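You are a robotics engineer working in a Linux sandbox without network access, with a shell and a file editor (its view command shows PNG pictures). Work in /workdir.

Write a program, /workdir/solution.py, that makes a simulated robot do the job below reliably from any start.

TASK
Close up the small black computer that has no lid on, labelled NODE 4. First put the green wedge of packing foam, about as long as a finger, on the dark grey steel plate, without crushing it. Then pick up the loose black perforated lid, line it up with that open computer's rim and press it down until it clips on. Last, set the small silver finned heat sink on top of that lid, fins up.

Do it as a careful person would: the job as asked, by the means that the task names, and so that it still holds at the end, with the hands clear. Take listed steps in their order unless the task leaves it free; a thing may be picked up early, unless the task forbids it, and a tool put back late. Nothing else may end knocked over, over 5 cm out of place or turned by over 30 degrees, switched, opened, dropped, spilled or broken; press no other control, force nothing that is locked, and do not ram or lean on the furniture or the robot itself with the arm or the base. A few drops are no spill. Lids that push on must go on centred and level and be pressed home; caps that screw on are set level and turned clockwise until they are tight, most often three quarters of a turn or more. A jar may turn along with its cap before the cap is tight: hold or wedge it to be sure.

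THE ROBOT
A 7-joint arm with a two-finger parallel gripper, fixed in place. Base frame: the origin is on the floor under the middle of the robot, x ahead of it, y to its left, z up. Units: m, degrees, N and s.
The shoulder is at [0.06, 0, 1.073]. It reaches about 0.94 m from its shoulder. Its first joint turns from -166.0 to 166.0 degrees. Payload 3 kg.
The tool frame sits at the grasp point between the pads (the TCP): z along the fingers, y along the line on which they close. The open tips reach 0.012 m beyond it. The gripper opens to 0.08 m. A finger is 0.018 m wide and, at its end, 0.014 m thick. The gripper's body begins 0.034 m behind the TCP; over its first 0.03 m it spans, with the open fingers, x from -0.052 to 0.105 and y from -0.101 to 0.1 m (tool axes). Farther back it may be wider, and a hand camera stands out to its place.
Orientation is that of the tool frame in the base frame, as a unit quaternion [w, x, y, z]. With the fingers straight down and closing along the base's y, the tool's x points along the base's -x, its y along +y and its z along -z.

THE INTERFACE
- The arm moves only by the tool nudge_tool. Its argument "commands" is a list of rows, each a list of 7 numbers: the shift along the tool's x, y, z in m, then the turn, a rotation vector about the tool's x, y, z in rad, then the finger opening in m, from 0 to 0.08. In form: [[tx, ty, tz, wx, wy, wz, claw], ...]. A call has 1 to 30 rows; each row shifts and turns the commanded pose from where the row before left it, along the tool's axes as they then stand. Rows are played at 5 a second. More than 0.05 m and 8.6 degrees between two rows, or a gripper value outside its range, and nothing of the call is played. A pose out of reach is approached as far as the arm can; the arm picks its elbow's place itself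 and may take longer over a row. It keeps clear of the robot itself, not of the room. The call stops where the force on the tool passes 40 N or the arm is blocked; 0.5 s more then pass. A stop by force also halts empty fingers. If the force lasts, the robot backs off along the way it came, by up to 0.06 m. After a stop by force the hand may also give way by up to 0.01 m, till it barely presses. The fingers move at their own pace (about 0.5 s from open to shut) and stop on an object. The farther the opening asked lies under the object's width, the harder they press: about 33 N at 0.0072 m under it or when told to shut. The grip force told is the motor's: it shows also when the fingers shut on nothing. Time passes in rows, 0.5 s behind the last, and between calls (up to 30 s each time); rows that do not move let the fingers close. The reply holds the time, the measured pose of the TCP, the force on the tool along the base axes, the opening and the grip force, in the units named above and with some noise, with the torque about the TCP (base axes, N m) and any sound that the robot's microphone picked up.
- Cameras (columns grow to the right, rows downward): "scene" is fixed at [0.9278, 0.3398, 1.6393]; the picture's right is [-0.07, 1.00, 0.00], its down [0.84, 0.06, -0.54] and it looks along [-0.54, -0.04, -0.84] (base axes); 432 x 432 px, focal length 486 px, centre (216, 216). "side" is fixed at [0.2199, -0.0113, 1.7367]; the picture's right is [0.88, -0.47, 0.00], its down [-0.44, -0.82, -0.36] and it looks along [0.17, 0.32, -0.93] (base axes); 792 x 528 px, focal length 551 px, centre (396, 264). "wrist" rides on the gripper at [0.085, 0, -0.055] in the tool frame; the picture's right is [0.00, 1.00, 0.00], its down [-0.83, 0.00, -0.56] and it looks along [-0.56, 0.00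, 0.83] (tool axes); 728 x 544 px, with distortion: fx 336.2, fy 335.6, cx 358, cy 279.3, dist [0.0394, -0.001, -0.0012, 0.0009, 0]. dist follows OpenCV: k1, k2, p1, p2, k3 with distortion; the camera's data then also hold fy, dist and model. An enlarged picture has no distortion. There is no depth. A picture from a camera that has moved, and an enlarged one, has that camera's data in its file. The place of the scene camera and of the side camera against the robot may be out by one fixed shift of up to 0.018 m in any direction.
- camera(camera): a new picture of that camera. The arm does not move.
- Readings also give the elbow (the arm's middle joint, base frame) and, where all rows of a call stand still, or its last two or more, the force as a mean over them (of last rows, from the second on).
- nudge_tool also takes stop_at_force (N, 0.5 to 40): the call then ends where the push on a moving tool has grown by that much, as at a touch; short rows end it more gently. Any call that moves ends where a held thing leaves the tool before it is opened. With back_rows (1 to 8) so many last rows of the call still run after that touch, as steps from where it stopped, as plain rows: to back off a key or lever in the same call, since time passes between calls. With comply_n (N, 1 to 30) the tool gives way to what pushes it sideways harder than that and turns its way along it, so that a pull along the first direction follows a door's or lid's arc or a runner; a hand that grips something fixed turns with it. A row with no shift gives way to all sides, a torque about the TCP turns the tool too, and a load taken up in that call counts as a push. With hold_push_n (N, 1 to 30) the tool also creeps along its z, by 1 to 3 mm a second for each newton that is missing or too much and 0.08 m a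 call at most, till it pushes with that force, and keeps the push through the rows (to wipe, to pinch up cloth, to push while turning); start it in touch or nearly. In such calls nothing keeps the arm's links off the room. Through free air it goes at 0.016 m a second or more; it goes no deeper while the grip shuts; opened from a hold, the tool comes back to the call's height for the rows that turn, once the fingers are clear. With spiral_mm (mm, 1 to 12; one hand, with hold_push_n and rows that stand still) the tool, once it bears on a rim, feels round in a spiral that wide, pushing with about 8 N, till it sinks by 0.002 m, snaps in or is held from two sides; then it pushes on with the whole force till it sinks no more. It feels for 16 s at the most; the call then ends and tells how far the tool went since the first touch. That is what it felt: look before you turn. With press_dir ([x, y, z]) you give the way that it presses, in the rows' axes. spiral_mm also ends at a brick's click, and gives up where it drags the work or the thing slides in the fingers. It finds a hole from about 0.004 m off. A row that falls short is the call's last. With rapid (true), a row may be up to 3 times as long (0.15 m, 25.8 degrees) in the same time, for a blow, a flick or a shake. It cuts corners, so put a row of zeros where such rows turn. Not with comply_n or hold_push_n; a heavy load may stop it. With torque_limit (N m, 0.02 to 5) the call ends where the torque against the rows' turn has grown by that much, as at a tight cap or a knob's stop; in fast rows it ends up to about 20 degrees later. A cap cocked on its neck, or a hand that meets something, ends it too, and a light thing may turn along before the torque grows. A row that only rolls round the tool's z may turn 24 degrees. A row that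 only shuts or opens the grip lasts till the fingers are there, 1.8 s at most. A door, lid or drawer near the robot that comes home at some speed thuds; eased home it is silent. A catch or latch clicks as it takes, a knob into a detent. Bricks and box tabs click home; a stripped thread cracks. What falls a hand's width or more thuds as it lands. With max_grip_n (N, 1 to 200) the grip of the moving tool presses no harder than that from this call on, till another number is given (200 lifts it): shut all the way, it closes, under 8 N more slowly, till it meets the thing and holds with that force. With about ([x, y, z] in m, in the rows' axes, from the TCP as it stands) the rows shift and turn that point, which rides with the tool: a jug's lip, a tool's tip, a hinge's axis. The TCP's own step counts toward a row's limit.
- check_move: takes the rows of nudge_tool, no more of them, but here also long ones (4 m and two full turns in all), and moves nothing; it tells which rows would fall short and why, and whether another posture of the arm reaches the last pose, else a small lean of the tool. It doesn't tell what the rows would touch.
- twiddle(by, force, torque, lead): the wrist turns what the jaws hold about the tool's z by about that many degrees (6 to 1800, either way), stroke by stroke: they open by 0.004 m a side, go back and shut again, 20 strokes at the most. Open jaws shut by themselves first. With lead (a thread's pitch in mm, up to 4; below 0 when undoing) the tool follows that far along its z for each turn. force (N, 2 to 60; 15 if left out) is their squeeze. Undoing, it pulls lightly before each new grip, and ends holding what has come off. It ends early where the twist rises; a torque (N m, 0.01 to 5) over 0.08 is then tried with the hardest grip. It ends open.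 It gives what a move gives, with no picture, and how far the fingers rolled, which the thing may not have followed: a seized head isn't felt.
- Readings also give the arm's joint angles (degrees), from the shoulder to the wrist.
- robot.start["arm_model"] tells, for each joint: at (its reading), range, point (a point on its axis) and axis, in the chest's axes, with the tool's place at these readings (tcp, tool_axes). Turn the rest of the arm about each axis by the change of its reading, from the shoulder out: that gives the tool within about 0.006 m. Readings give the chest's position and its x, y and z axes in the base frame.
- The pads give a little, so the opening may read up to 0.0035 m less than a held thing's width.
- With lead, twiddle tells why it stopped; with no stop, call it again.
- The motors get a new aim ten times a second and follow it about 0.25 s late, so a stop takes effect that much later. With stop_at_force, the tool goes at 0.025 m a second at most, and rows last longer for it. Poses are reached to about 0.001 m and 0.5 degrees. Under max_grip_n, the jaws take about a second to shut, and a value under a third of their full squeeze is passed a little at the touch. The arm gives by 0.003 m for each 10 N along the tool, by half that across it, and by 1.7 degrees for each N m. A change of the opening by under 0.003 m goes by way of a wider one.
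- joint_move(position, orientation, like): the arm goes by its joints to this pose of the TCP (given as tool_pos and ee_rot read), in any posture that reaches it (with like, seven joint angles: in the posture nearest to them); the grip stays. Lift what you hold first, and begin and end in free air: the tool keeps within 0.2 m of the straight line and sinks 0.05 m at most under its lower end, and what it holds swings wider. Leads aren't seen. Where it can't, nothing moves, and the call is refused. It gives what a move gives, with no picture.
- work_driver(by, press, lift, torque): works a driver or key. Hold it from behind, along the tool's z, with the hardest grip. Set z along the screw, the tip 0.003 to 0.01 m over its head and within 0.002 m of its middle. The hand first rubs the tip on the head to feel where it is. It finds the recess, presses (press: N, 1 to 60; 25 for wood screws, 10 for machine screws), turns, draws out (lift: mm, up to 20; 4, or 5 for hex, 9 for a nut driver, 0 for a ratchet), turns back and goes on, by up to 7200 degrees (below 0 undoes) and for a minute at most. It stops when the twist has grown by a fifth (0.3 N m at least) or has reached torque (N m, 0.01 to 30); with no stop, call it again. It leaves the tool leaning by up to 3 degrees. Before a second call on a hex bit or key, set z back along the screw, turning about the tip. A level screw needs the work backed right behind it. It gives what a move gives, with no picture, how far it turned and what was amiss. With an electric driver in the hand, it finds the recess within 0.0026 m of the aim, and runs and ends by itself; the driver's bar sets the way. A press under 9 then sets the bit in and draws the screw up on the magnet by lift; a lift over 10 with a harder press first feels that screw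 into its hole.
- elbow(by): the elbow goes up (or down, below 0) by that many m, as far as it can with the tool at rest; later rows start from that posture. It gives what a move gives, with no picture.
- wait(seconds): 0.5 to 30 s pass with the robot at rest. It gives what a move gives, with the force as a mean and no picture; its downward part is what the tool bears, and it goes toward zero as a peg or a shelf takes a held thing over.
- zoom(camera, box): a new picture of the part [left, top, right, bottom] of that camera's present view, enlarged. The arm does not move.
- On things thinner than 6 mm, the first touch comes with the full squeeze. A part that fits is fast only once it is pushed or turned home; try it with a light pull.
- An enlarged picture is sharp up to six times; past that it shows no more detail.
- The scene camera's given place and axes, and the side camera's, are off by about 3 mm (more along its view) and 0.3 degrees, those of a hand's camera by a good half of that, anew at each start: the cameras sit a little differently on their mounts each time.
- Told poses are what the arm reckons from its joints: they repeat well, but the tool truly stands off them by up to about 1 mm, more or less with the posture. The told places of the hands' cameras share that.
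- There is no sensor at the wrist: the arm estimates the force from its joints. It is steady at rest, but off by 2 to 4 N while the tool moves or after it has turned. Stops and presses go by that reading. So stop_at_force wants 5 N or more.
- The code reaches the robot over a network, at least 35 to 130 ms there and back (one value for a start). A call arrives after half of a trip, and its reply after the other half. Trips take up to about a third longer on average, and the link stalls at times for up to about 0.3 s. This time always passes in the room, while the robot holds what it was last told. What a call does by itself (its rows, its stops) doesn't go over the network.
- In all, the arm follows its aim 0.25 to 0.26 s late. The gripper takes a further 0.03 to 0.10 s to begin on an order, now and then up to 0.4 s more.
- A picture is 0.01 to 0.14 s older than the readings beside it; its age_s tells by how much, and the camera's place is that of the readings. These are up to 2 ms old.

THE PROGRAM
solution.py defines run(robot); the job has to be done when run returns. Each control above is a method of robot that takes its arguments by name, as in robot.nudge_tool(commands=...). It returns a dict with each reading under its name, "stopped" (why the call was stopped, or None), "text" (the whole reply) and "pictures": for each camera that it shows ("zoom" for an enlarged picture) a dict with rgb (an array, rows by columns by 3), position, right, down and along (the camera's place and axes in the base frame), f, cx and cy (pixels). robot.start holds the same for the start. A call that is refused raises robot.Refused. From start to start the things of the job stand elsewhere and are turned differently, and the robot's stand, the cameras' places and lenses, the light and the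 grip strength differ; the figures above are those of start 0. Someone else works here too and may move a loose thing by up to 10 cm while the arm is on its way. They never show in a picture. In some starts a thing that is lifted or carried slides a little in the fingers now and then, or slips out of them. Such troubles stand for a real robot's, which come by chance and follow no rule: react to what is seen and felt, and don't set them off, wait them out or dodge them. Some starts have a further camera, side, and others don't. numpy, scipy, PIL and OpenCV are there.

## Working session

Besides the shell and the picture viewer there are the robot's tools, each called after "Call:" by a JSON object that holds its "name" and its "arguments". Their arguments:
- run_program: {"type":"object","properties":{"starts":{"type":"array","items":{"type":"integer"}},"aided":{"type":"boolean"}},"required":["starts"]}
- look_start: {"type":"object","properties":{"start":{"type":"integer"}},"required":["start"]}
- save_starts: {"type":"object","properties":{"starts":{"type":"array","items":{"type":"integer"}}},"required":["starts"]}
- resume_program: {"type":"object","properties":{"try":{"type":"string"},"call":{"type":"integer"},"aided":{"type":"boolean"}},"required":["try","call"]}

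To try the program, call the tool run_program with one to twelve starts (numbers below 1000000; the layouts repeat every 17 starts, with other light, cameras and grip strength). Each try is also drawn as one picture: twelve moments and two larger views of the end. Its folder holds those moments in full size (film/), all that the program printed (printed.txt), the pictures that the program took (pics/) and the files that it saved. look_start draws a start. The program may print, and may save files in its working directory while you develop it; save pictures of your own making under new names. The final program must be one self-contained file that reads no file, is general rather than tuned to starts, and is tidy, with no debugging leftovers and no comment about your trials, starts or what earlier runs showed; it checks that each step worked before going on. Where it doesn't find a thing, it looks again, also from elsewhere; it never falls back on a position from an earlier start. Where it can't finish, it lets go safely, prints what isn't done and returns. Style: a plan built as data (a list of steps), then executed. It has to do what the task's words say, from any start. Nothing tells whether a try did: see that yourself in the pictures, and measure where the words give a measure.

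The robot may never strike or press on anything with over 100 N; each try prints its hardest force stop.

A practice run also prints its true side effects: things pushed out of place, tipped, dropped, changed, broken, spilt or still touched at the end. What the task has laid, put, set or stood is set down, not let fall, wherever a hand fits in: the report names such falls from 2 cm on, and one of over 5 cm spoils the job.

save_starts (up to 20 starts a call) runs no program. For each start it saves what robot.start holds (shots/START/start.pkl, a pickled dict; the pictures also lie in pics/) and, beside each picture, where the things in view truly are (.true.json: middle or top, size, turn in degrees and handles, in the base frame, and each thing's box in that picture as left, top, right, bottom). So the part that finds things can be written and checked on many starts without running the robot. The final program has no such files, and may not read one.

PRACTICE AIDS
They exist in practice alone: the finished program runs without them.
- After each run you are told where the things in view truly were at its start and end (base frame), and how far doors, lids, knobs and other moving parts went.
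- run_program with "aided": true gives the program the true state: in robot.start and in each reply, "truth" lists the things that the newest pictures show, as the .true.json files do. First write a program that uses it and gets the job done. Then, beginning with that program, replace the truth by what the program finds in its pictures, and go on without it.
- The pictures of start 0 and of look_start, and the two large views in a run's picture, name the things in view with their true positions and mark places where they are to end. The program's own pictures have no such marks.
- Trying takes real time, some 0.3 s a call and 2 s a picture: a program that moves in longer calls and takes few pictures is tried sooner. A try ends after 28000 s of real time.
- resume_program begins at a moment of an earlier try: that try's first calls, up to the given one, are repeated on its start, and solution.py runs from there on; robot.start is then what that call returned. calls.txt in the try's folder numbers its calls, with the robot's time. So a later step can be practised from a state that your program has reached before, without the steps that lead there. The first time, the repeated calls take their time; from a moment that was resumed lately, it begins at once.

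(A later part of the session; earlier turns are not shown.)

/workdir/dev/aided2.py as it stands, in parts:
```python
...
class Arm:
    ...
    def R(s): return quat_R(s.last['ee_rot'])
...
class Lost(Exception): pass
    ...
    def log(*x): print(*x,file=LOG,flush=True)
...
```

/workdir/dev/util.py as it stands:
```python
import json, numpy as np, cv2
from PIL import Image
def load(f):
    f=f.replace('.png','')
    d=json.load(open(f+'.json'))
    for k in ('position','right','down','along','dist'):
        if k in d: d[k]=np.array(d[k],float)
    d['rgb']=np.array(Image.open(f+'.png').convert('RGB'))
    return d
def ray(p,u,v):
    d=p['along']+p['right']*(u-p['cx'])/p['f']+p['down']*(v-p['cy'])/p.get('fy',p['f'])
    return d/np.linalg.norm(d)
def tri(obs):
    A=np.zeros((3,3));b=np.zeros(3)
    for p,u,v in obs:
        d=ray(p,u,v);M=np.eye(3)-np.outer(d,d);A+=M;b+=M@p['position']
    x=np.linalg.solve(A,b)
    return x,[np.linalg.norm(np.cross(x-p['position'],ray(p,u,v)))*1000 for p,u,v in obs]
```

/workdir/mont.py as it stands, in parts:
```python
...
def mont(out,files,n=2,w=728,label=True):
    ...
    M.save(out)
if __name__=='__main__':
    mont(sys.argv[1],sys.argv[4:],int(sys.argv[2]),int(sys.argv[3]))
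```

Call:
{"name": "resume_program", "arguments": {"try": "003_start0", "call": 10, "aided": true}}

```text
start 0: the program ran to its end; ended at 35 s after 18 calls; force stops 0; side effects: foam wedge tipped; picture: runs/007_start0/film.png
truly, at the start (base frame, m): foam wedge middle [0.696, 0.34, 0.835], turned -91.0 degrees; steel plate middle [0.358, 0.086, 0.782], turned 50.0 degrees; studded computer middle [0.71, 0.333, 0.817], turned 87.0 degrees; heat sink middle [0.399, 0.565, 0.785], turned -3.0 degrees; black computer lid middle [0.43, 0.3, 0.782], turned -90.0 degrees
truly, at the end (base frame, m): foam wedge middle [0.702, 0.326, 0.832], turned -113.0 degrees; steel plate middle [0.358, 0.086, 0.782], turned 50.0 degrees; studded computer middle [0.71, 0.333, 0.817], turned 87.0 degrees; heat sink middle [0.399, 0.565, 0.785], turned -3.0 degrees; black computer lid middle [0.43, 0.3, 0.782], turned -90.0 degrees; node 4 power button middle [0.689, 0.286, 0.82], slid to -0.0 (shut 0.0, open 0.001); memory card middle [0.708, 0.291, 0.809], turned 177.0 degrees; adapter lead plug middle [0.751, 0.296, 0.813], turned 87.0 degrees; router reset button middle [0.718, 0.397, 0.819], slid to -0.0 (shut 0.0, open 0.001); router power plug middle [0.672, 0.409, 0.813], turned -92.0 degrees; mini router middle [0.711, 0.427, 0.817], turned -92.0 degrees; adapter lead plug middle [0.789, 0.386, 0.813], turned -92.0 degrees; clear computer lid middle [0.831, 0.363, 0.828], turned -92.0 degrees; fan-cooled computer middle [0.831, 0.352, 0.817], turned -92.0 degrees; node 2 cooling fan middle [0.832, 0.371, 0.823], turned to -0.0 degrees (shut 0.0, open 360.0); foam board middle [0.802, 0.434, 0.792], turned -90.0 degrees
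truly, parts that move: node 2 cooling fan turns from 0 (shut) to 360 (open) degrees: -0 at the start, -0 to -0 on the way, -0 at the end; node 4 power button slides from 0 (shut) to 1 (open) mm: -0 at the start, -0 to -0 on the way, -0 at the end; router reset button slides from 0 (shut) to 1 (open) mm: -0 at the start, -0 to -0 on the way, -0 at the end
2 14.9 0.0226 1.9 0.0207 1.2 None [{'name': 'foam wedge', 'centre': [0.698, 0.335, 0.836], 'size': [0.066, 0.037, 0.018], 'yaw': -90.0, 'tilt': 11, 'foot_top_z': [0.821, 0.852]}]
3 17.3 0.0207 1.3 0.0207 0.8 None [{'name': 'foam wedge', 'centre': [0.698, 0.335, 0.836], 'size': [0.066, 0.037, 0.018], 'yaw': -90.0, 'tilt': 11, 'foot_top_z': [0.821, 0.852]}]
4 20.2 0.0203 1.5 0.0203 1.8 None [{'name': 'foam wedge', 'centre': [0.698, 0.335, 0.836], 'size': [0.066, 0.037, 0.018], 'yaw': -90.0, 'tilt': 11, 'foot_top_z': [0.821, 0.852]}]
6 23.0 0.0183 3.6 0.0172 3.6 None [{'name': 'foam wedge', 'centre': [0.698, 0.335, 0.836], 'size': [0.066, 0.037, 0.018], 'yaw': -90.0, 'tilt': 11, 'foot_top_z': [0.82, 0.852]}]
10 25.9 0.0148 7.3 0.014 7.3 None [{'name': 'foam wedge', 'centre': [0.698, 0.335, 0.836], 'size': [0.066, 0.037, 0.018], 'yaw': -90.0, 'tilt': 11, 'foot_top_z': [0.82, 0.852]}]
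20 28.7 0.0117 17.9 0.0113 17.2 None [{'name': 'foam wedge', 'centre': [0.698, 0.335, 0.836], 'size': [0.066, 0.037, 0.018], 'yaw': -90.0, 'tilt': 11, 'foot_top_z': [0.82, 0.852]}]
200 31.6 0.0101 33.0 0.0101 32.8 None [{'name': 'foam wedge', 'centre': [0.698, 0.335, 0.836], 'size': [0.066, 0.037, 0.018], 'yaw': -90.0, 'tilt': 11, 'foot_top_z': [0.82, 0.852]}]
[{'name': 'foam wedge', 'centre': [0.702, 0.326, 0.832], 'size': [0.066, 0.037, 0.018], 'yaw': -112.0, 'tilt': 58, 'foot_top_z': [0.799, 0.864]}]
```

```bash
cd /workdir
cat >> dev/util.py <<'E'
import glob,os
from scipy.spatial.transform import Rotation as Rot
def quat_R(q): return Rot.from_quat([q[1],q[2],q[3],q[0]]).as_matrix()
def run_pics(d):
    P=json.load(open(d+'/pics.json'))
    F=[f for f in sorted(glob.glob(d+'/pics/*.png')) if not os.path.basename(f).startswith('000')]
    assert len(P)==len(F),(d,len(P),len(F))
    for p,f in zip(P,F): p['file']=f
    return P
E
cat > dev/core.py <<'E'
import numpy as np, cv2
from scipy.optimize import least_squares
from scipy.spatial.transform import Rotation as Rot
def Rz(d): return Rot.from_euler('z',d,degrees=True).as_matrix()
def project(pic,P,origin=None,axes=None):
    origin=pic['position'] if origin is None else origin
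    axes=np.array([pic['right'],pic['down'],pic['along']]) if axes is None else axes
    c=(P-origin)@axes.T
    x,y=c[...,0]/c[...,2],c[...,1]/c[...,2]
    k1,k2,p1,p2,k3=pic.get('dist',np.zeros(5))
    r2=x*x+y*y; g=1+r2*(k1+r2*(k2+r2*k3))
    x,y=x*g+2*p1*x*y+p2*(r2+2*x*x),y*g+p1*(r2+2*y*y)+2*p2*x*y
    return np.stack([pic['cx']+pic['f']*x-0.5,pic['cy']+pic.get('fy',pic['f'])*y-0.5],-1)
def samp(img,uv):
    uv=uv.astype(np.float32)
    return cv2.remap(img,uv[...,0],uv[...,1],cv2.INTER_LINEAR,borderMode=cv2.BORDER_CONSTANT,borderValue=float('nan'))
def edges(img,uv,n,reach):
    t=np.arange(-reach-1.5,reach+1.51,0.5)
    prof=samp(img,uv[:,None]+t[None,:,None]*n[:,None])
    a,b=prof[:,:-4],prof[:,4:]
    g=np.nan_to_num((b-a)/(a+b+20)); gl=np.nan_to_num(b-a)
    k=g[:,1:-1].argmax(1)+1; i=np.arange(len(uv))
    tt=t[2:-2]
    w=np.clip(gl,0,None)**2*(np.abs(np.arange(len(tt))[None]-k[:,None])<=4)
    off=(w*tt).sum(1)/(w.sum(1)+1e-9)
    return uv+off[:,None]*n,g[i,k]
def rrect(L,W,r,ns=(22,16,3)):
    P=[];N=[]
    for q,(sx,sy) in enumerate(((1,1),(-1,1),(-1,-1),(1,-1))):
        for k in range(ns[2]):
            a=np.pi/2*(q+(k+0.5)/ns[2]); n=np.array([np.cos(a),np.sin(a)])
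            P.append(np.array([sx*(L/2-r),sy*(W/2-r)])+r*n);N.append(n)
    for s in (1,-1):
        for t in np.linspace(-1,1,ns[0]): P.append([t*(L/2-0.006),s*W/2]);N.append([0,s])
        for t in np.linspace(-1,1,ns[1]): P.append([s*L/2,t*(W/2-0.006)]);N.append([s,0])
    z=np.zeros((len(P),1))
    return np.hstack([P,z]),np.hstack([N,z])
def finger_mask(pic,p,R,w,origin=None):
    m=np.zeros(pic['rgb'].shape[:2],np.uint8)
    for s in (1,-1):
        V=[[x*hx,s*(w/2+y),z] for x in (1,-1) for hx,ys,z in ((0.0105,(-0.001,0.015),0.0135),(0.012,(-0.001,0.03),-0.036)) for y in ys]
        cv2.fillConvexPoly(m,cv2.convexHull(project(pic,p+np.array(V)@R.T,origin).astype(np.int32)),1)
    return m>0
E
cat > dev/fit_models.py <<'E'
from util import *; from core import *
import pickle
np.set_printoptions(precision=2,suppress=True,linewidth=200)
runs=sorted(glob.glob('../runs/006_*'))
CAM=np.array([0.085,0,-0.055])
D=[]; rel=[]
for d in runs:
    P=[p for p in run_pics(d) if p['tag'] in('W','L','H','closed','Wplate','end')]
    for p in P:
        p['pic']=load(p['file']); p['R']=quat_R(p['q']); p['p']=np.array(p['p'])
        p['A']=np.array([p['pic'][k] for k in('right','down','along')])
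        rel.append([*(p['R'].T@(p['pic']['position']-p['p'])),*(p['A']@p['R']).ravel()])
        p['img']=cv2.GaussianBlur(p['pic']['rgb'].astype(np.float32)@np.float32([.5,.4,.1]),(0,0),0.7)
    D.append(P)
rel=np.array(rel); print(np.round(rel.mean(0),5).tolist(),rel.std(0)*1000)
CAM=rel.mean(0)[:3]; CA=rel.mean(0)[3:].reshape(3,3)
for P in D:
    for p in P:
        p['R']=Rot.from_matrix(p['A'].T@CA).as_matrix()
# pad segments: (x, y beyond half opening, z) ends and the way toward the brighter side
SEG=np.array([[[0.0088,0.0015,0.0085],[0.0088,0.0075,0.0085],[1,0,1]],
 [[0.0088,0.0105,0.005],[0.0088,0.0105,-0.007],[0,1,0]],
 [[0.006,0.0098,-0.0085],[-0.006,0.0098,-0.0085],[0,1,0]],
 [[-0.0088,0.002,-0.0085],[-0.0088,0.008,-0.0085],[-1,0,-1]],
 [[-0.0088,0.0005,-0.007],[-0.0088,0.0005,-0.001],[0,-1,0]]])
def pad_pts(seg,w):
    t=np.linspace(0,1,8)[None,:,None]
    Q=(seg[:,None,0]*(1-t)+seg[:,None,1]*t+[0,w/2,0]).reshape(-1,3)
    T=np.repeat(seg[:,1]-seg[:,0],8,0); N=np.repeat(seg[:,2],8,0)
    f=lambda X:np.vstack([X,X*[1,-1,1]])
    return f(Q),f(T),f(N)
def cam(p,c): 
    return p['pic']['position']+p['R']@c[:3], p['A']@p['R']@Rot.from_rotvec(c[3:]).as_matrix().T@p['R'].T
def normals(pic,o,A,Q,T,N):
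    uv=project(pic,Q,o,A); t=project(pic,Q+T/np.linalg.norm(T,axis=1,keepdims=True)*1e-4,o,A)-uv; n=np.stack([t[:,1],-t[:,0]],1); n/=np.linalg.norm(n,axis=1,keepdims=True)
    return uv,n*np.sign(((project(pic,Q+N*1e-4,o,A)-uv)*n).sum(1))[:,None]
def segs(g):
    s=SEG.copy(); s[:,:2]+=g[:30].reshape(5,2,3); return s
def pts(p,c,g,lp,kind):
    o,A=cam(p,c)
    if kind=='pad':
        Q,T,N=pad_pts(segs(g),p['w']); R=p['R']; tp=p['pic']['position']-R@CAM
        return o,A,tp+Q@R.T,T@R.T,N@R.T
    L=p['S']['L']; Q,N=rrect(0.094+g[30],0.067+g[31],0.004+g[32]); R=Rz(L[3]+lp[2]*1000)
    Q=Q@R.T+[L[0]+lp[0],L[1]+lp[1],0.78+lp[3]]; N=N@R.T
    Q[:,2]+=np.where(((p['pic']['position']-Q)*N).sum(1)>0,0,0.004+g[33])
    return o,A,Q,np.cross(N,[0,0,1]),N
g=np.zeros(34); C=np.zeros((len(D),10))
for it,reach in enumerate((16,10,6,3,3)):
    obs=[]
    for i,P in enumerate(D):
        L0=[p for p in P if p['tag']=='L'][0]['S']['L']
        for p in P:
            for kind in ('pad','lid'):
                if kind=='lid' and not(p['tag']=='L' and p['S']['L']==L0): continue
                o,A,Q,T,N=pts(p,C[i,:6],g,C[i,6:],kind); uv,n=normals(p['pic'],o,A,Q,T,N)
                img=p['img']
                if kind=='lid': img=np.where(finger_mask(p['pic'],p['p'],p['R'],p['w'],o),np.float32('nan'),img)
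                e,s=edges(img,uv,n,reach); obs.append((i,p,kind,e,n,s>0.1))
    def res(x,split=False):
        g=x[:34];C=x[34:].reshape(-1,10);r=[]
        for i,p,kind,e,n,ok in obs:
            o,A,Q,T,N=pts(p,C[i,:6],g,C[i,6:],kind)
            r.append((((project(p['pic'],Q,o,A)-e)*n).sum(1))[ok])
        if split: return r
        return np.concatenate(r+[g/0.004,(C/[.002,.002,.002,.003,.003,.003,.0006,.0006,.0003,.0006]).ravel()*0.5])
    from scipy.sparse import lil_matrix
    x0=np.r_[g,C.ravel()]; m=len(res(x0)); S=lil_matrix((m,len(x0)),dtype=int); k=0
    for (i,p,kind,e,n,ok) in obs: S[k:k+ok.sum(),:34]=1; S[k:k+ok.sum(),34+10*i:44+10*i]=1; k+=ok.sum()
    for j in range(len(x0)): S[k+j,j]=1
    from scipy.optimize._numdiff import approx_derivative
    x=x0
    for _ in range(4):
        r=res(x); J=approx_derivative(res,x,method='2-point',abs_step=1e-6,sparsity=S).toarray(); w=1/(1+(r/(reach/6))**2); w[k:]=1
        x=x-np.linalg.solve(J.T@(J*w[:,None]),J.T@(w*r))
    g=x[:34];C=x[34:].reshape(-1,10)
    rr=res(x,True)
    print(it,[np.median(np.abs(np.concatenate([r for r,o in zip(rr,obs) if o[2]==k]))) for k in('pad','lid')])
print(segs(g)[:,:2].reshape(5,6)*1000); print(g[30:]*1000); print(C*1000); print(C.mean(0)*1000,C.std(0)*1000)
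pickle.dump((dict(zip(runs,C)),segs(g)),open('cal.pkl','wb'))
E
cd dev; time python3 fit_models.py
```

```text
[0.08504, 0.00011, -0.05453, -0.00024, 1.00001, 0.00032, -0.82689, -2e-05, -0.56236, -0.56236, -0.00041, 0.8269] [0.33 0.32 0.29 1.14 0.04 1.38 0.67 1.27 0.98 0.98 1.27 0.67]
0 [np.float64(0.26211281987704166), np.float64(0.18967301033890943)]
1 [np.float64(0.19134232857790112), np.float64(0.1471657093292108)]
2 [np.float64(0.1598968427626844), np.float64(0.14271107194296714)]
3 [np.float64(0.16139238550255716), np.float64(0.1401141527177376)]
4 [np.float64(0.14923847198000606), np.float64(0.14182186208304726)]
[[ 8.03  1.17  9.75  7.58  7.3  10.29]
 [ 8.97  9.42  5.06  9.21  9.37 -6.99]
 [ 5.7   8.06 -6.28 -6.59  7.97 -6.39]
 [-8.76  2.22 -5.72 -8.43  8.29 -6.07]
 [-8.81  0.21 -7.77 -8.43 -0.03 -0.85]]
[-0.03 -0.03 -0.84 -1.46]
[[-2.26 -1.1   1.67  0.44  4.49  0.82 -0.44 -0.31 -0.11 -0.05]
 [-0.39  0.14 -1.33  1.48  1.37  1.66 -0.52 -0.25 -0.01  0.14]
 [ 1.46 -0.12  0.93 -1.43  0.07  0.04  0.42 -1.48 -0.03 -0.72]
 [ 1.14 -0.56 -1.72 -3.11 -4.21 -1.86 -0.22 -0.01 -0.05  0.23]
 [ 0.57  0.22  0.77  2.45 -0.85  0.61 -0.22  0.38 -0.09  0.58]
 [-0.38 -0.73 -2.06 -0.25 -0.87  1.57  0.21  0.25 -0.12 -0.08]
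 [ 0.22 -1.96 -0.05  0.75 -4.27 -1.78 -0.48 -0.98  0.05 -0.2 ]
 [-0.13  0.73  0.27 -1.29 -4.64 -3.76 -0.08  0.8   0.05  0.07]
 [-2.36 -1.95  2.02 -1.98  2.99 -3.31  0.1   0.36  0.13  0.51]
 [ 1.3  -0.48 -1.62  0.03 -1.02 -1.69  0.07 -0.07  0.13  0.16]
 [-0.58  2.99  1.13  0.93 -0.6  -1.46  0.62 -0.05 -0.09  0.53]
 [-0.35  2.01  2.33 -0.25  0.63 -0.98 -0.08 -0.32  0.05  0.16]]
[-0.15 -0.07  0.19 -0.19 -0.58 -0.85 -0.05 -0.14 -0.01  0.11] [1.18 1.4  1.48 1.5  2.7  1.72 0.34 0.59 0.09 0.35]
real	0m24.230s
user	0m25.922s
sys	0m0.412s
```

```bash
cd /workdir && cat > dev/t2.py <<'E'
from util import *; from core import *
import pickle
np.set_printoptions(precision=2,suppress=True,linewidth=200)
CAL,SEG=pickle.load(open('cal.pkl','rb'))
CA=np.array([[0,1,0],[-0.82689,0,-0.56236],[-0.56236,0,0.8269]])
def get(d,tags):
    out=[]
    for p in run_pics(d):
        if p['tag'] not in tags: continue
        pic=load(p['file']); A=np.array([pic[k] for k in('right','down','along')]); R=Rot.from_matrix(A.T@CA).as_matrix(); c=CAL[d]
        pic['position']=pic['position']+R@c[:3]; pic['right'],pic['down'],pic['along']=A@R@Rot.from_rotvec(c[3:6]).as_matrix().T@R.T
        p['pic']=pic;p['R']=R; out.append(p)
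    return out
if __name__=='__main__':
  tiles=[]
  for z in (0.803,0.785):
    acc=[]
    for d in CAL:
        p=get(d,('Wplate',))[-1]; W=p['S']['W']
        gx,gy=np.meshgrid((np.arange(900)-450)*1e-4,-(np.arange(440)-220)*1e-4)
        Q=np.stack([gx,gy,0*gx],-1)@Rz(W[3]+214).T+[W[0],W[1],z]+Rz(W[3]+214)@[-0.004,0.007,0]
        acc.append(samp(p['pic']['rgb'].astype(np.float32),project(p['pic'],Q)))
    for im in (np.nanmean(acc,0),acc[1]):
        im=np.nan_to_num(im).astype(np.uint8).copy(); im[20::100,::4]=(255,0,0); im[::4,50::100]=(255,0,0); tiles.append(im)
  Image.fromarray(np.vstack([np.hstack(tiles[:2]),np.hstack(tiles[2:])])).save('../pics/a.png')
  # case
  for d in CAL:
    P=[p for p in get(d,('W','Wheld'))][:3]
    Cc=P[0]['S']['C']
    def pts(x,p):
        Q,N=rrect(0.094+x[4],0.067+x[5],0.0032); R=Rz(Cc[3]+x[2]*1000)
        Q=Q@R.T+[Cc[0]+x[0],Cc[1]+x[1],0.805+x[3]]; N=N@R.T
        Q[:,2]+=np.where(((p['pic']['position']-Q)*N).sum(1)>0,0,0.0235+x[6]); return Q,N
    x=np.zeros(7)
    for reach in (8,4,3):
        obs=[]
        for p in P:
            Q,N=pts(x,p); pic=p['pic']; uv=project(pic,Q); t=project(pic,Q+np.cross(N,[0,0,1])*1e-4)-uv; n=np.stack([t[:,1],-t[:,0]],1); n/=np.linalg.norm(n,axis=1,keepdims=True)
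            n*=np.sign(((project(pic,Q+N*1e-4)-uv)*n).sum(1))[:,None]
            img=cv2.GaussianBlur(pic['rgb'].astype(np.float32)@np.float32([.5,.4,.1]),(0,0),0.7); img[finger_mask(pic,np.array(p['p']),p['R'],p['w'])]=np.nan
            e,s=edges(img,uv,n,reach); obs.append((p,e,n,s>0.1))
        f=lambda x:np.concatenate([((project(p['pic'],pts(x,p)[0])-e)*n).sum(1)[ok] for p,e,n,ok in obs]+[x[4:6]/0.0005])
        r=least_squares(f,x,loss='cauchy',f_scale=reach/6,x_scale=1e-3); x=r.x
    print(d[-8:],x*1000,np.median(np.abs(r.fun)).round(2),len(r.fun))
E
cd dev; python3 t2.py
```

```text
_start10 [ 0.06 -0.23  0.28 -1.2  -0.09  0.07  0.68] 0.2 194
_start11 [-0.95 -0.15  0.45 -2.58 -0.18 -0.11  2.66] 0.74 182
_start12 [-0.34 -1.8   0.23  2.03 -2.02 -1.37 -1.05] 0.28 215
_start13 [ 0.14 -0.32  0.4   0.38  0.04 -0.21 -0.7 ] 0.34 203
_start14 [ 0.18  0.72  0.32 -1.32 -0.04  0.09  1.22] 0.35 210
_start15 [ 0.28  0.02  0.38 -1.63 -0.55 -0.19  1.45] 0.37 192
_start16 [-0.67 -0.25  0.49 -1.06 -0.08 -0.09  0.14] 0.36 199
_start17 [ 0.67  0.38  0.49  1.14 -0.6  -0.52 -0.52] 0.2 199
_start18 [ 0.84 -0.13  0.55  0.98 -0.43 -0.37 -0.34] 0.24 192
6_start5 [ 0.45 -0.46  0.44  0.82 -0.16 -0.39 -0.8 ] 0.23 197
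6_start6 [ 2.38 -4.23  0.33  7.31 -4.58 -3.51 -2.  ] 0.24 193
6_start8 [ 1.09 -0.57  0.45  1.73  3.12 -0.11 -2.16] 0.44 192
```

View /workdir/pics/a.png

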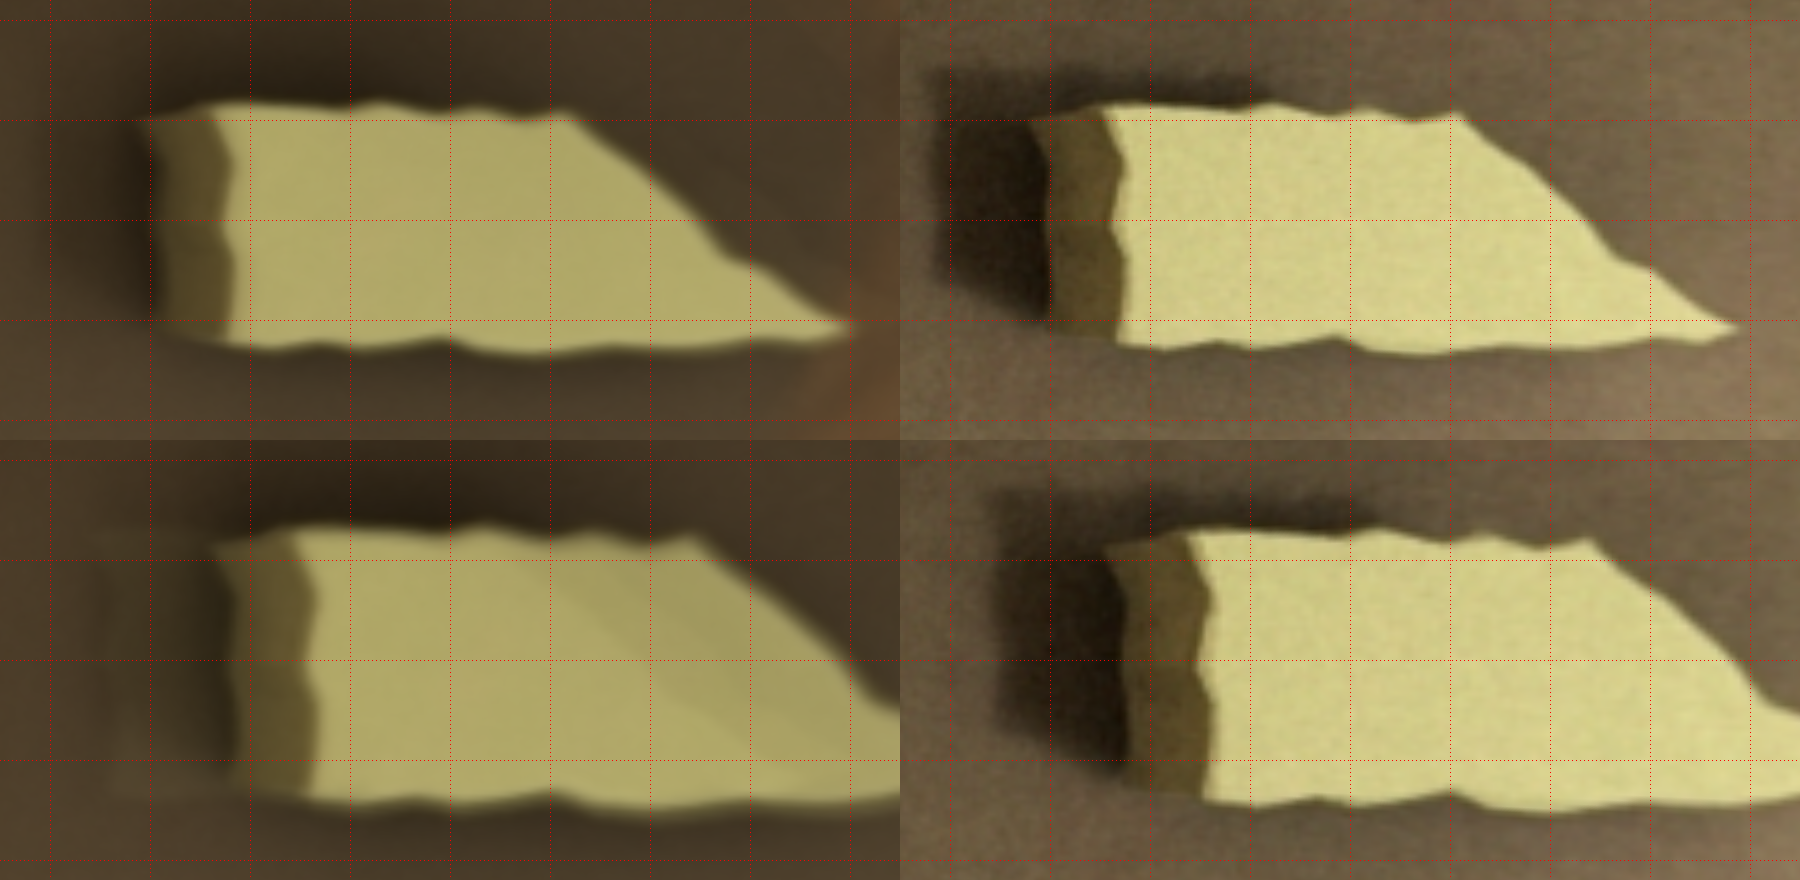

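```bash
cd /workdir
cat > dev/show.py <<'E'
import sys; sys.path.insert(0,'/workdir'); sys.path.insert(0,'/workdir/dev')
from util import *; from mont import mont
F=[]
for a in sys.argv[4:]:
    s,t,i=a.split(':'); F.append([p for p in run_pics('runs/006_start'+s) if p['tag']==t][int(i)]['file'])
mont(sys.argv[1],F,int(sys.argv[2]),int(sys.argv[3]))
E
python3 dev/show.py pics/a.png 3 600 6:W:0 12:W:0 8:W:0 6:LC:0 11:LC:0 15:lostL:0; python3 dev/show.py pics/b.png 6 300 $(for s in 5 6 8 10 11 12 13 14 16 17 18 15; do echo $s:sinkzoom:0; done) $(for s in 5 6 8 10 11 12 13 14 16 17 18; do echo $s:H:0; done)
```

```text
(no output)
```

View /workdir/pics/a.png

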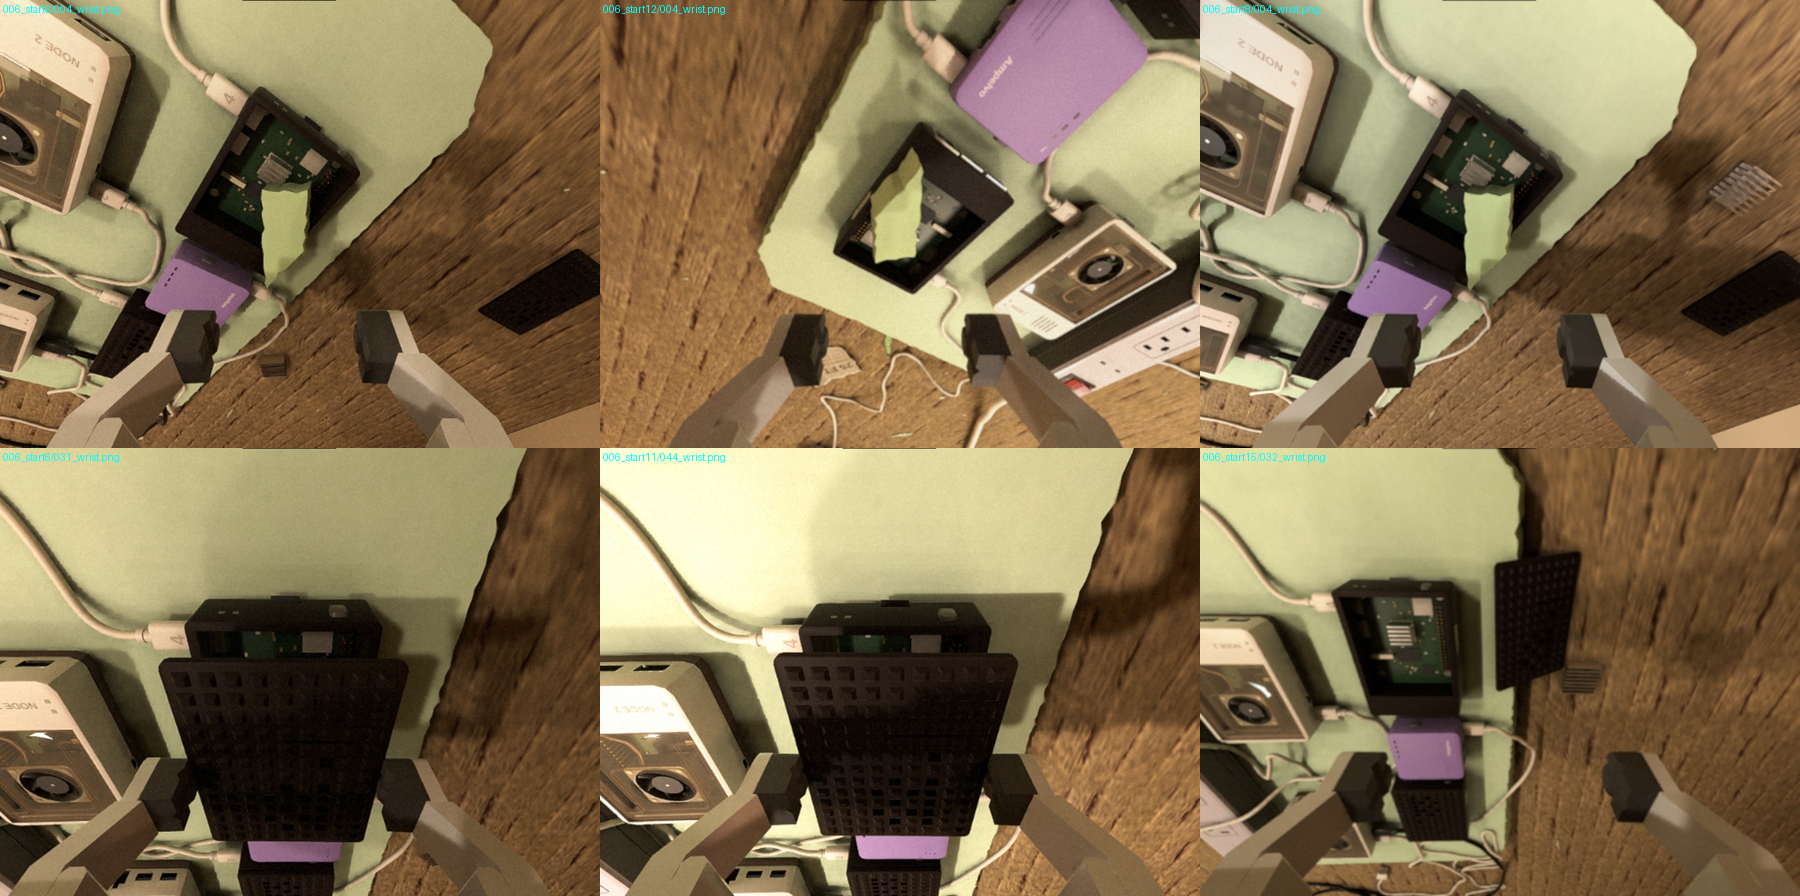

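View /workdir/pics/b.png

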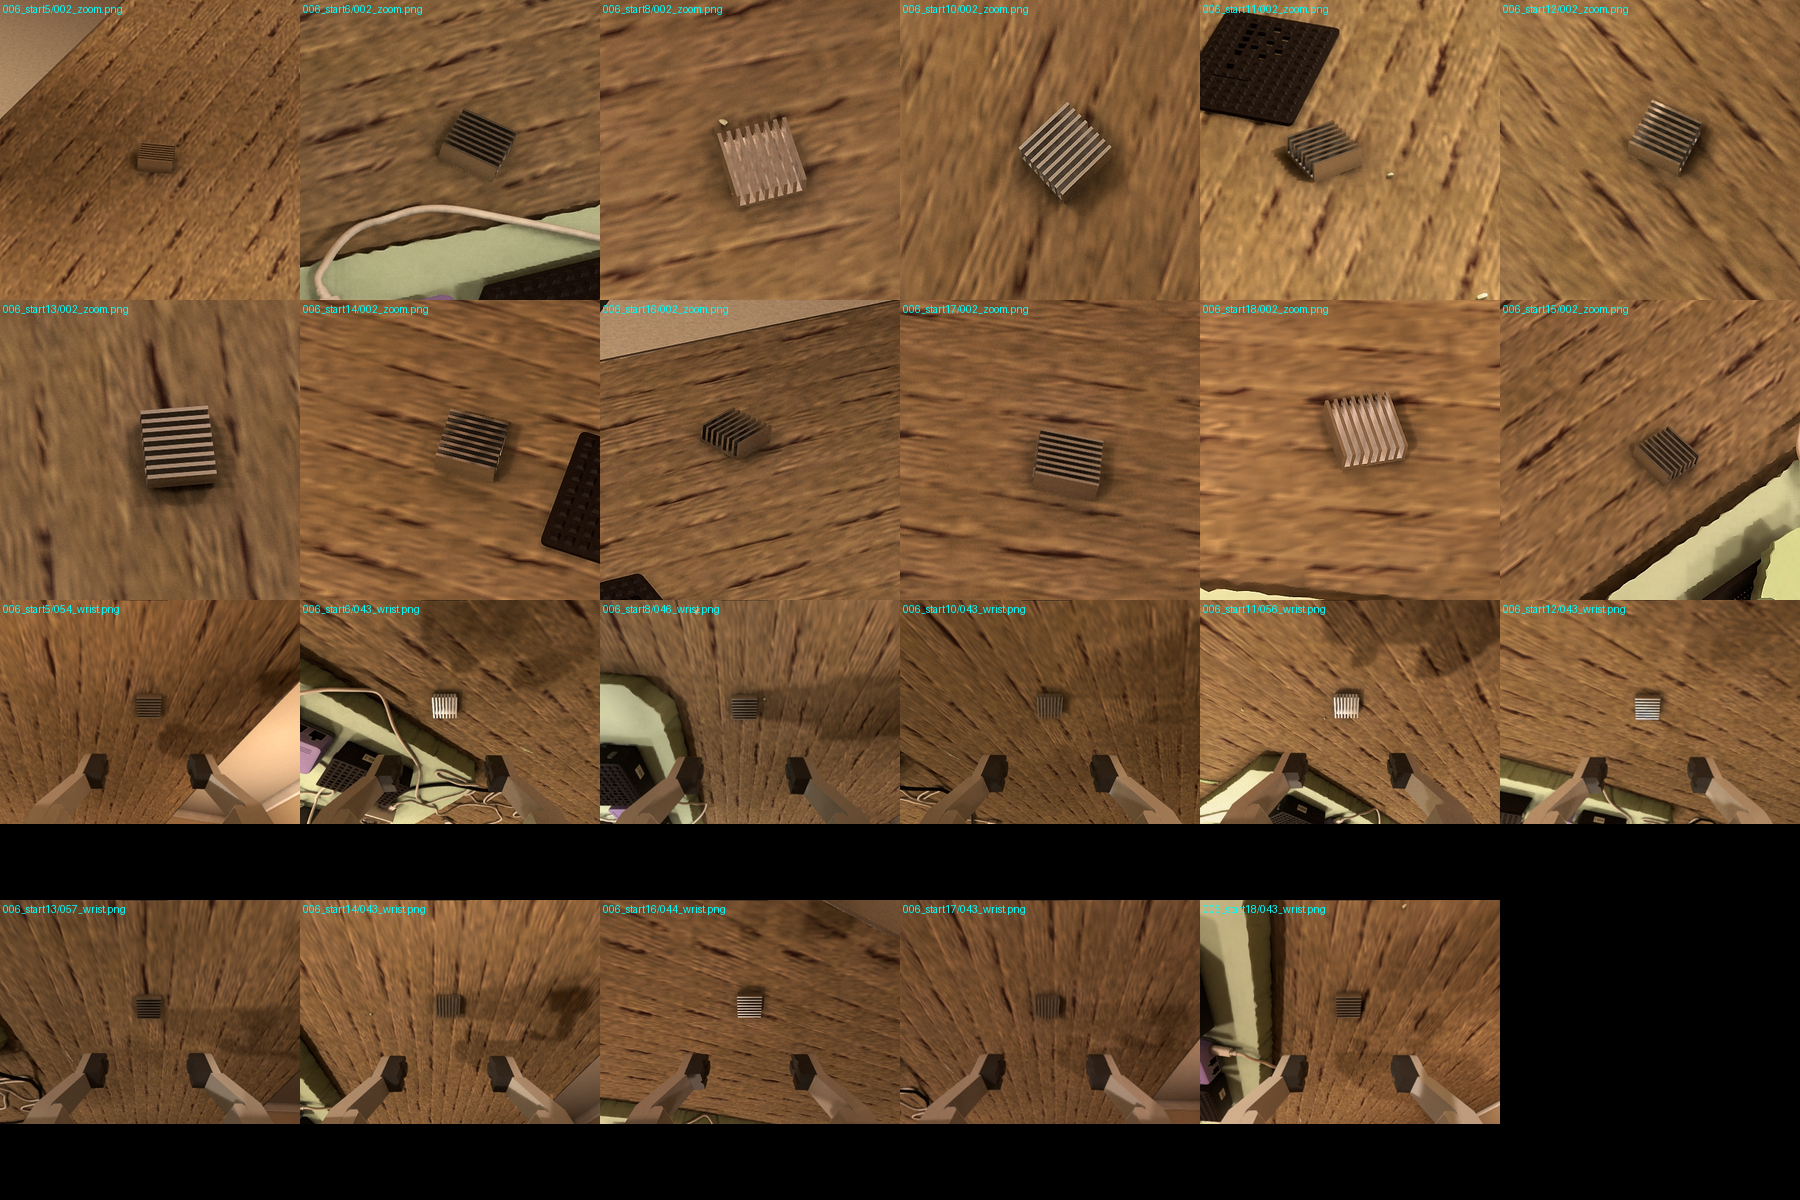

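Call:
{"name": "save_starts", "arguments": {"starts": [20,21,22,23,24,25,26,27,28,29,30,31,32,33,34,35,36,37,38,39]}}

```text
shots/20: start.pkl, pics/000_scene.true.json, pics/000_wrist.true.json, pics/000_side.true.json
shots/21: start.pkl, pics/000_scene.true.json, pics/000_wrist.true.json, pics/000_side.true.json
shots/22: start.pkl, pics/000_scene.true.json, pics/000_wrist.true.json, pics/000_side.true.json
shots/23: start.pkl, pics/000_scene.true.json, pics/000_wrist.true.json, pics/000_side.true.json
shots/24: start.pkl, pics/000_scene.true.json, pics/000_wrist.true.json, pics/000_side.true.json
shots/25: start.pkl, pics/000_scene.true.json, pics/000_wrist.true.json, pics/000_side.true.json
shots/26: start.pkl, pics/000_scene.true.json, pics/000_wrist.true.json, pics/000_side.true.json
shots/27: start.pkl, pics/000_scene.true.json, pics/000_wrist.true.json, pics/000_side.true.json
shots/28: start.pkl, pics/000_scene.true.json, pics/000_wrist.true.json, pics/000_side.true.json
shots/29: start.pkl, pics/000_scene.true.json, pics/000_wrist.true.json, pics/000_side.true.json
shots/30: start.pkl, pics/000_scene.true.json, pics/000_wrist.true.json, pics/000_side.true.json
shots/31: start.pkl, pics/000_scene.true.json, pics/000_wrist.true.json, pics/000_side.true.json
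shots/32: start.pkl, pics/000_scene.true.json, pics/000_wrist.true.json, pics/000_side.true.json
shots/33: start.pkl, pics/000_scene.true.json, pics/000_wrist.true.json, pics/000_side.true.json
shots/34: start.pkl, pics/000_scene.true.json, pics/000_wrist.true.json, pics/000_side.true.json
shots/35: start.pkl, pics/000_scene.true.json, pics/000_wrist.true.json, pics/000_side.true.json
shots/36: start.pkl, pics/000_scene.true.json, pics/000_wrist.true.json, pics/000_side.true.json
shots/37: start.pkl, pics/000_scene.true.json, pics/000_wrist.true.json, pics/000_side.true.json
shots/38: start.pkl, pics/000_scene.true.json, pics/000_wrist.true.json, pics/000_side.true.json
shots/39: start.pkl, pics/000_scene.true.json, pics/000_wrist.true.json, pics/000_side.true.json
```

Call:
{"name": "save_starts", "arguments": {"starts": [40,41,42,43,44,45,46,47,48,49,50,51,52,53,54,55,56,57,58,59]}}

```text
shots/40: start.pkl, pics/000_scene.true.json, pics/000_wrist.true.json, pics/000_side.true.json
shots/41: start.pkl, pics/000_scene.true.json, pics/000_wrist.true.json, pics/000_side.true.json
shots/42: start.pkl, pics/000_scene.true.json, pics/000_wrist.true.json, pics/000_side.true.json
shots/43: start.pkl, pics/000_scene.true.json, pics/000_wrist.true.json, pics/000_side.true.json
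shots/44: start.pkl, pics/000_scene.true.json, pics/000_wrist.true.json, pics/000_side.true.json
shots/45: start.pkl, pics/000_scene.true.json, pics/000_wrist.true.json, pics/000_side.true.json
shots/46: start.pkl, pics/000_scene.true.json, pics/000_wrist.true.json, pics/000_side.true.json
shots/47: start.pkl, pics/000_scene.true.json, pics/000_wrist.true.json, pics/000_side.true.json
shots/48: start.pkl, pics/000_scene.true.json, pics/000_wrist.true.json, pics/000_side.true.json
shots/49: start.pkl, pics/000_scene.true.json, pics/000_wrist.true.json, pics/000_side.true.json
shots/50: start.pkl, pics/000_scene.true.json, pics/000_wrist.true.json, pics/000_side.true.json
shots/51: start.pkl, pics/000_scene.true.json, pics/000_wrist.true.json, pics/000_side.true.json
shots/52: start.pkl, pics/000_scene.true.json, pics/000_wrist.true.json, pics/000_side.true.json
shots/53: start.pkl, pics/000_scene.true.json, pics/000_wrist.true.json, pics/000_side.true.json
shots/54: start.pkl, pics/000_scene.true.json, pics/000_wrist.true.json, pics/000_side.true.json
shots/55: start.pkl, pics/000_scene.true.json, pics/000_wrist.true.json, pics/000_side.true.json
shots/56: start.pkl, pics/000_scene.true.json, pics/000_wrist.true.json, pics/000_side.true.json
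shots/57: start.pkl, pics/000_scene.true.json, pics/000_wrist.true.json, pics/000_side.true.json
shots/58: start.pkl, pics/000_scene.true.json, pics/000_wrist.true.json, pics/000_side.true.json
shots/59: start.pkl, pics/000_scene.true.json, pics/000_wrist.true.json, pics/000_side.true.json
```

Call:
{"name": "save_starts", "arguments": {"starts": [700060,700061,700062,700063,700064,700065,700066,700067,700068,700069,700070,700071,700072,700073,700074,700075,700076,700077,700078,700079]}}

```text
shots/700060: start.pkl, pics/000_scene.true.json, pics/000_wrist.true.json, pics/000_side.true.json
shots/700061: start.pkl, pics/000_scene.true.json, pics/000_wrist.true.json, pics/000_side.true.json
shots/700062: start.pkl, pics/000_scene.true.json, pics/000_wrist.true.json, pics/000_side.true.json
shots/700063: start.pkl, pics/000_scene.true.json, pics/000_wrist.true.json, pics/000_side.true.json
shots/700064: start.pkl, pics/000_scene.true.json, pics/000_wrist.true.json, pics/000_side.true.json
shots/700065: start.pkl, pics/000_scene.true.json, pics/000_wrist.true.json, pics/000_side.true.json
shots/700066: start.pkl, pics/000_scene.true.json, pics/000_wrist.true.json, pics/000_side.true.json
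shots/700067: start.pkl, pics/000_scene.true.json, pics/000_wrist.true.json, pics/000_side.true.json
shots/700068: start.pkl, pics/000_scene.true.json, pics/000_wrist.true.json, pics/000_side.true.json
shots/700069: start.pkl, pics/000_scene.true.json, pics/000_wrist.true.json, pics/000_side.true.json
shots/700070: start.pkl, pics/000_scene.true.json, pics/000_wrist.true.json, pics/000_side.true.json
shots/700071: start.pkl, pics/000_scene.true.json, pics/000_wrist.true.json, pics/000_side.true.json
shots/700072: start.pkl, pics/000_scene.true.json, pics/000_wrist.true.json, pics/000_side.true.json
shots/700073: start.pkl, pics/000_scene.true.json, pics/000_wrist.true.json, pics/000_side.true.json
shots/700074: start.pkl, pics/000_scene.true.json, pics/000_wrist.true.json, pics/000_side.true.json
shots/700075: start.pkl, pics/000_scene.true.json, pics/000_wrist.true.json, pics/000_side.true.json
shots/700076: start.pkl, pics/000_scene.true.json, pics/000_wrist.true.json, pics/000_side.true.json
shots/700077: start.pkl, pics/000_scene.true.json, pics/000_wrist.true.json, pics/000_side.true.json
shots/700078: start.pkl, pics/000_scene.true.json, pics/000_wrist.true.json, pics/000_side.true.json
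shots/700079: start.pkl, pics/000_scene.true.json, pics/000_wrist.true.json, pics/000_side.true.json
```

```bash
cd /workdir && cat >> dev/util.py <<'E'
import pickle
def shots():
    for s in sorted(int(os.path.basename(x)) for x in glob.glob('/workdir/shots/*')):
        d=pickle.load(open(f'/workdir/shots/{s}/start.pkl','rb')); T={}; seen={}
        al=[]
        for c in d['pictures']:
            th=json.load(open(f'/workdir/shots/{s}/pics/000_{c}.true.json'))['things']; al+=th; seen[c]={t['name'] for t in th if 'box' in t}
        W=[t for t in al if t['name']=='foam wedge'][0]
        for k,n in dict(W='foam wedge',L='black computer lid',C='studded computer',H='heat sink',P='steel plate').items():
            c=[t for t in al if t['name']==n]
            if k=='L': c=[t for t in c if t['centre'][2]<0.8]
            t=min(c,key=lambda t:np.linalg.norm(np.array(t['centre'])-W['centre'])); T[k]=np.array([*t['centre'],t['yaw'],t['tilt']])
        yield s,d,T,seen
E
cat > dev/t3.py <<'E'
from util import *; from core import *
np.set_printoptions(precision=2,suppress=True,linewidth=200)
R={}; noside=[]
for s,d,T,seen in shots():
    if 'side' not in d['pictures']: noside.append(s)
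    if T['H'][4] or T['L'][4] or abs(T['L'][2]-0.782)>1e-3: print('odd',s,T)
    for c in ('scene','side'):
        if c not in d['pictures']: continue
        pic=d['pictures'][c]; L=np.log(cv2.GaussianBlur(pic['rgb'].astype(np.float32),(0,0),0.7)+8)
        def patch(c,yaw,a,b,off=(0,0,0)):
            g=np.stack([*np.meshgrid(np.linspace(-a,a,9),np.linspace(-b,b,9)),np.zeros((9,9))],-1)
            return np.nanmedian(samp(L,project(pic,(g+off)@Rz(yaw).T+c[:3])).reshape(-1,3),0)
        med=np.median(L.reshape(-1,3),0); gm=np.median(L@[-.65,1,-.35])
        wood=patch(T['L'],0,0.1,0.1)
        for k,v in dict(plate=patch(T['P'],T['P'][3],.04,.1),lid=patch(T['L'],T['L'][3],.04,.025),pad=patch(T['C'],T['C'][3],.01,.02,(-.085,0,-.012)),wedge=patch(T['W'],T['W'][3]+214,.012,.005,(-.004,.007,.008)),sink=patch(T['H'],T['H'][3],.01,.01),med=med).items():
            e=v-wood; R.setdefault(k,[]).append([e[0],e[1]-e[0],e[2]-e[1],v@[-.65,1,-.35]-gm,v@[-.65,1,-.35]])
        R.setdefault('wood',[]).append([wood[0],wood[1]-wood[0],wood[2]-wood[1],wood@[-.65,1,-.35]-gm,wood@[-.65,1,-.35]])
print('no side',noside)
print('R  G-R  B-G (vs wood) green-med green')
for k,v in R.items(): print(k,*[np.nanpercentile(np.array(v)[:,j],[0,5,50,95,100]) for j in range(5)])
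E
cd dev; python3 t3.py 2>&1 | grep -v Warn
```

```text
no side []
R  G-R  B-G (vs wood) green-med green
plate [-0.79 -0.68 -0.45 -0.2   0.02] [0.08 0.09 0.12 0.16 0.2 ] [0.04 0.07 0.11 0.15 0.2 ] [0.   0.02 0.04 0.05 0.06] [-0.06 -0.05 -0.02  0.01  0.02]
lid [-1.41 -1.37 -1.29 -1.12 -0.65] [-0.12 -0.08 -0.04  0.05  0.1 ] [0.07 0.11 0.16 0.22 0.27] [-0.12 -0.12 -0.08 -0.05 -0.02] [-0.2  -0.18 -0.14 -0.09 -0.06]
pad [0.32 0.38 0.51 0.64 0.8 ] [0.26 0.29 0.31 0.33 0.36] [0.11 0.17 0.19 0.26 0.34] [0.05 0.11 0.13 0.14 0.17] [0.04 0.05 0.07 0.09 0.1 ]
wedge [-0.37 -0.07  0.48  0.58  0.73] [0.2  0.26 0.33 0.35 0.36] [-0.11 -0.05  0.09  0.17  0.32] [0.08 0.14 0.18 0.2  0.21] [0.06 0.09 0.12 0.15 0.16]
sink [-0.82 -0.62 -0.31  0.25  0.59] [-0.02  0.01  0.09  0.22  0.36] [-0.02  0.04  0.17  0.32  0.47] [-0.04 -0.03 -0.01  0.02  0.06] [-0.11 -0.09 -0.06 -0.02  0.01]
med [-0.1  -0.06  0.08  0.26  0.33] [-0.01 -0.    0.02  0.04  0.06] [-0.01  0.    0.03  0.06  0.08] [-0.02 -0.01 -0.    0.    0.01] [-0.09 -0.08 -0.06 -0.03 -0.02]
wood [4.49 4.7  4.9  5.16 5.24] [-0.42 -0.39 -0.34 -0.29 -0.26] [-0.55 -0.51 -0.47 -0.43 -0.39] [-0.03 -0.02 -0.    0.01  0.02] [-0.1  -0.09 -0.06 -0.03 -0.02]
```

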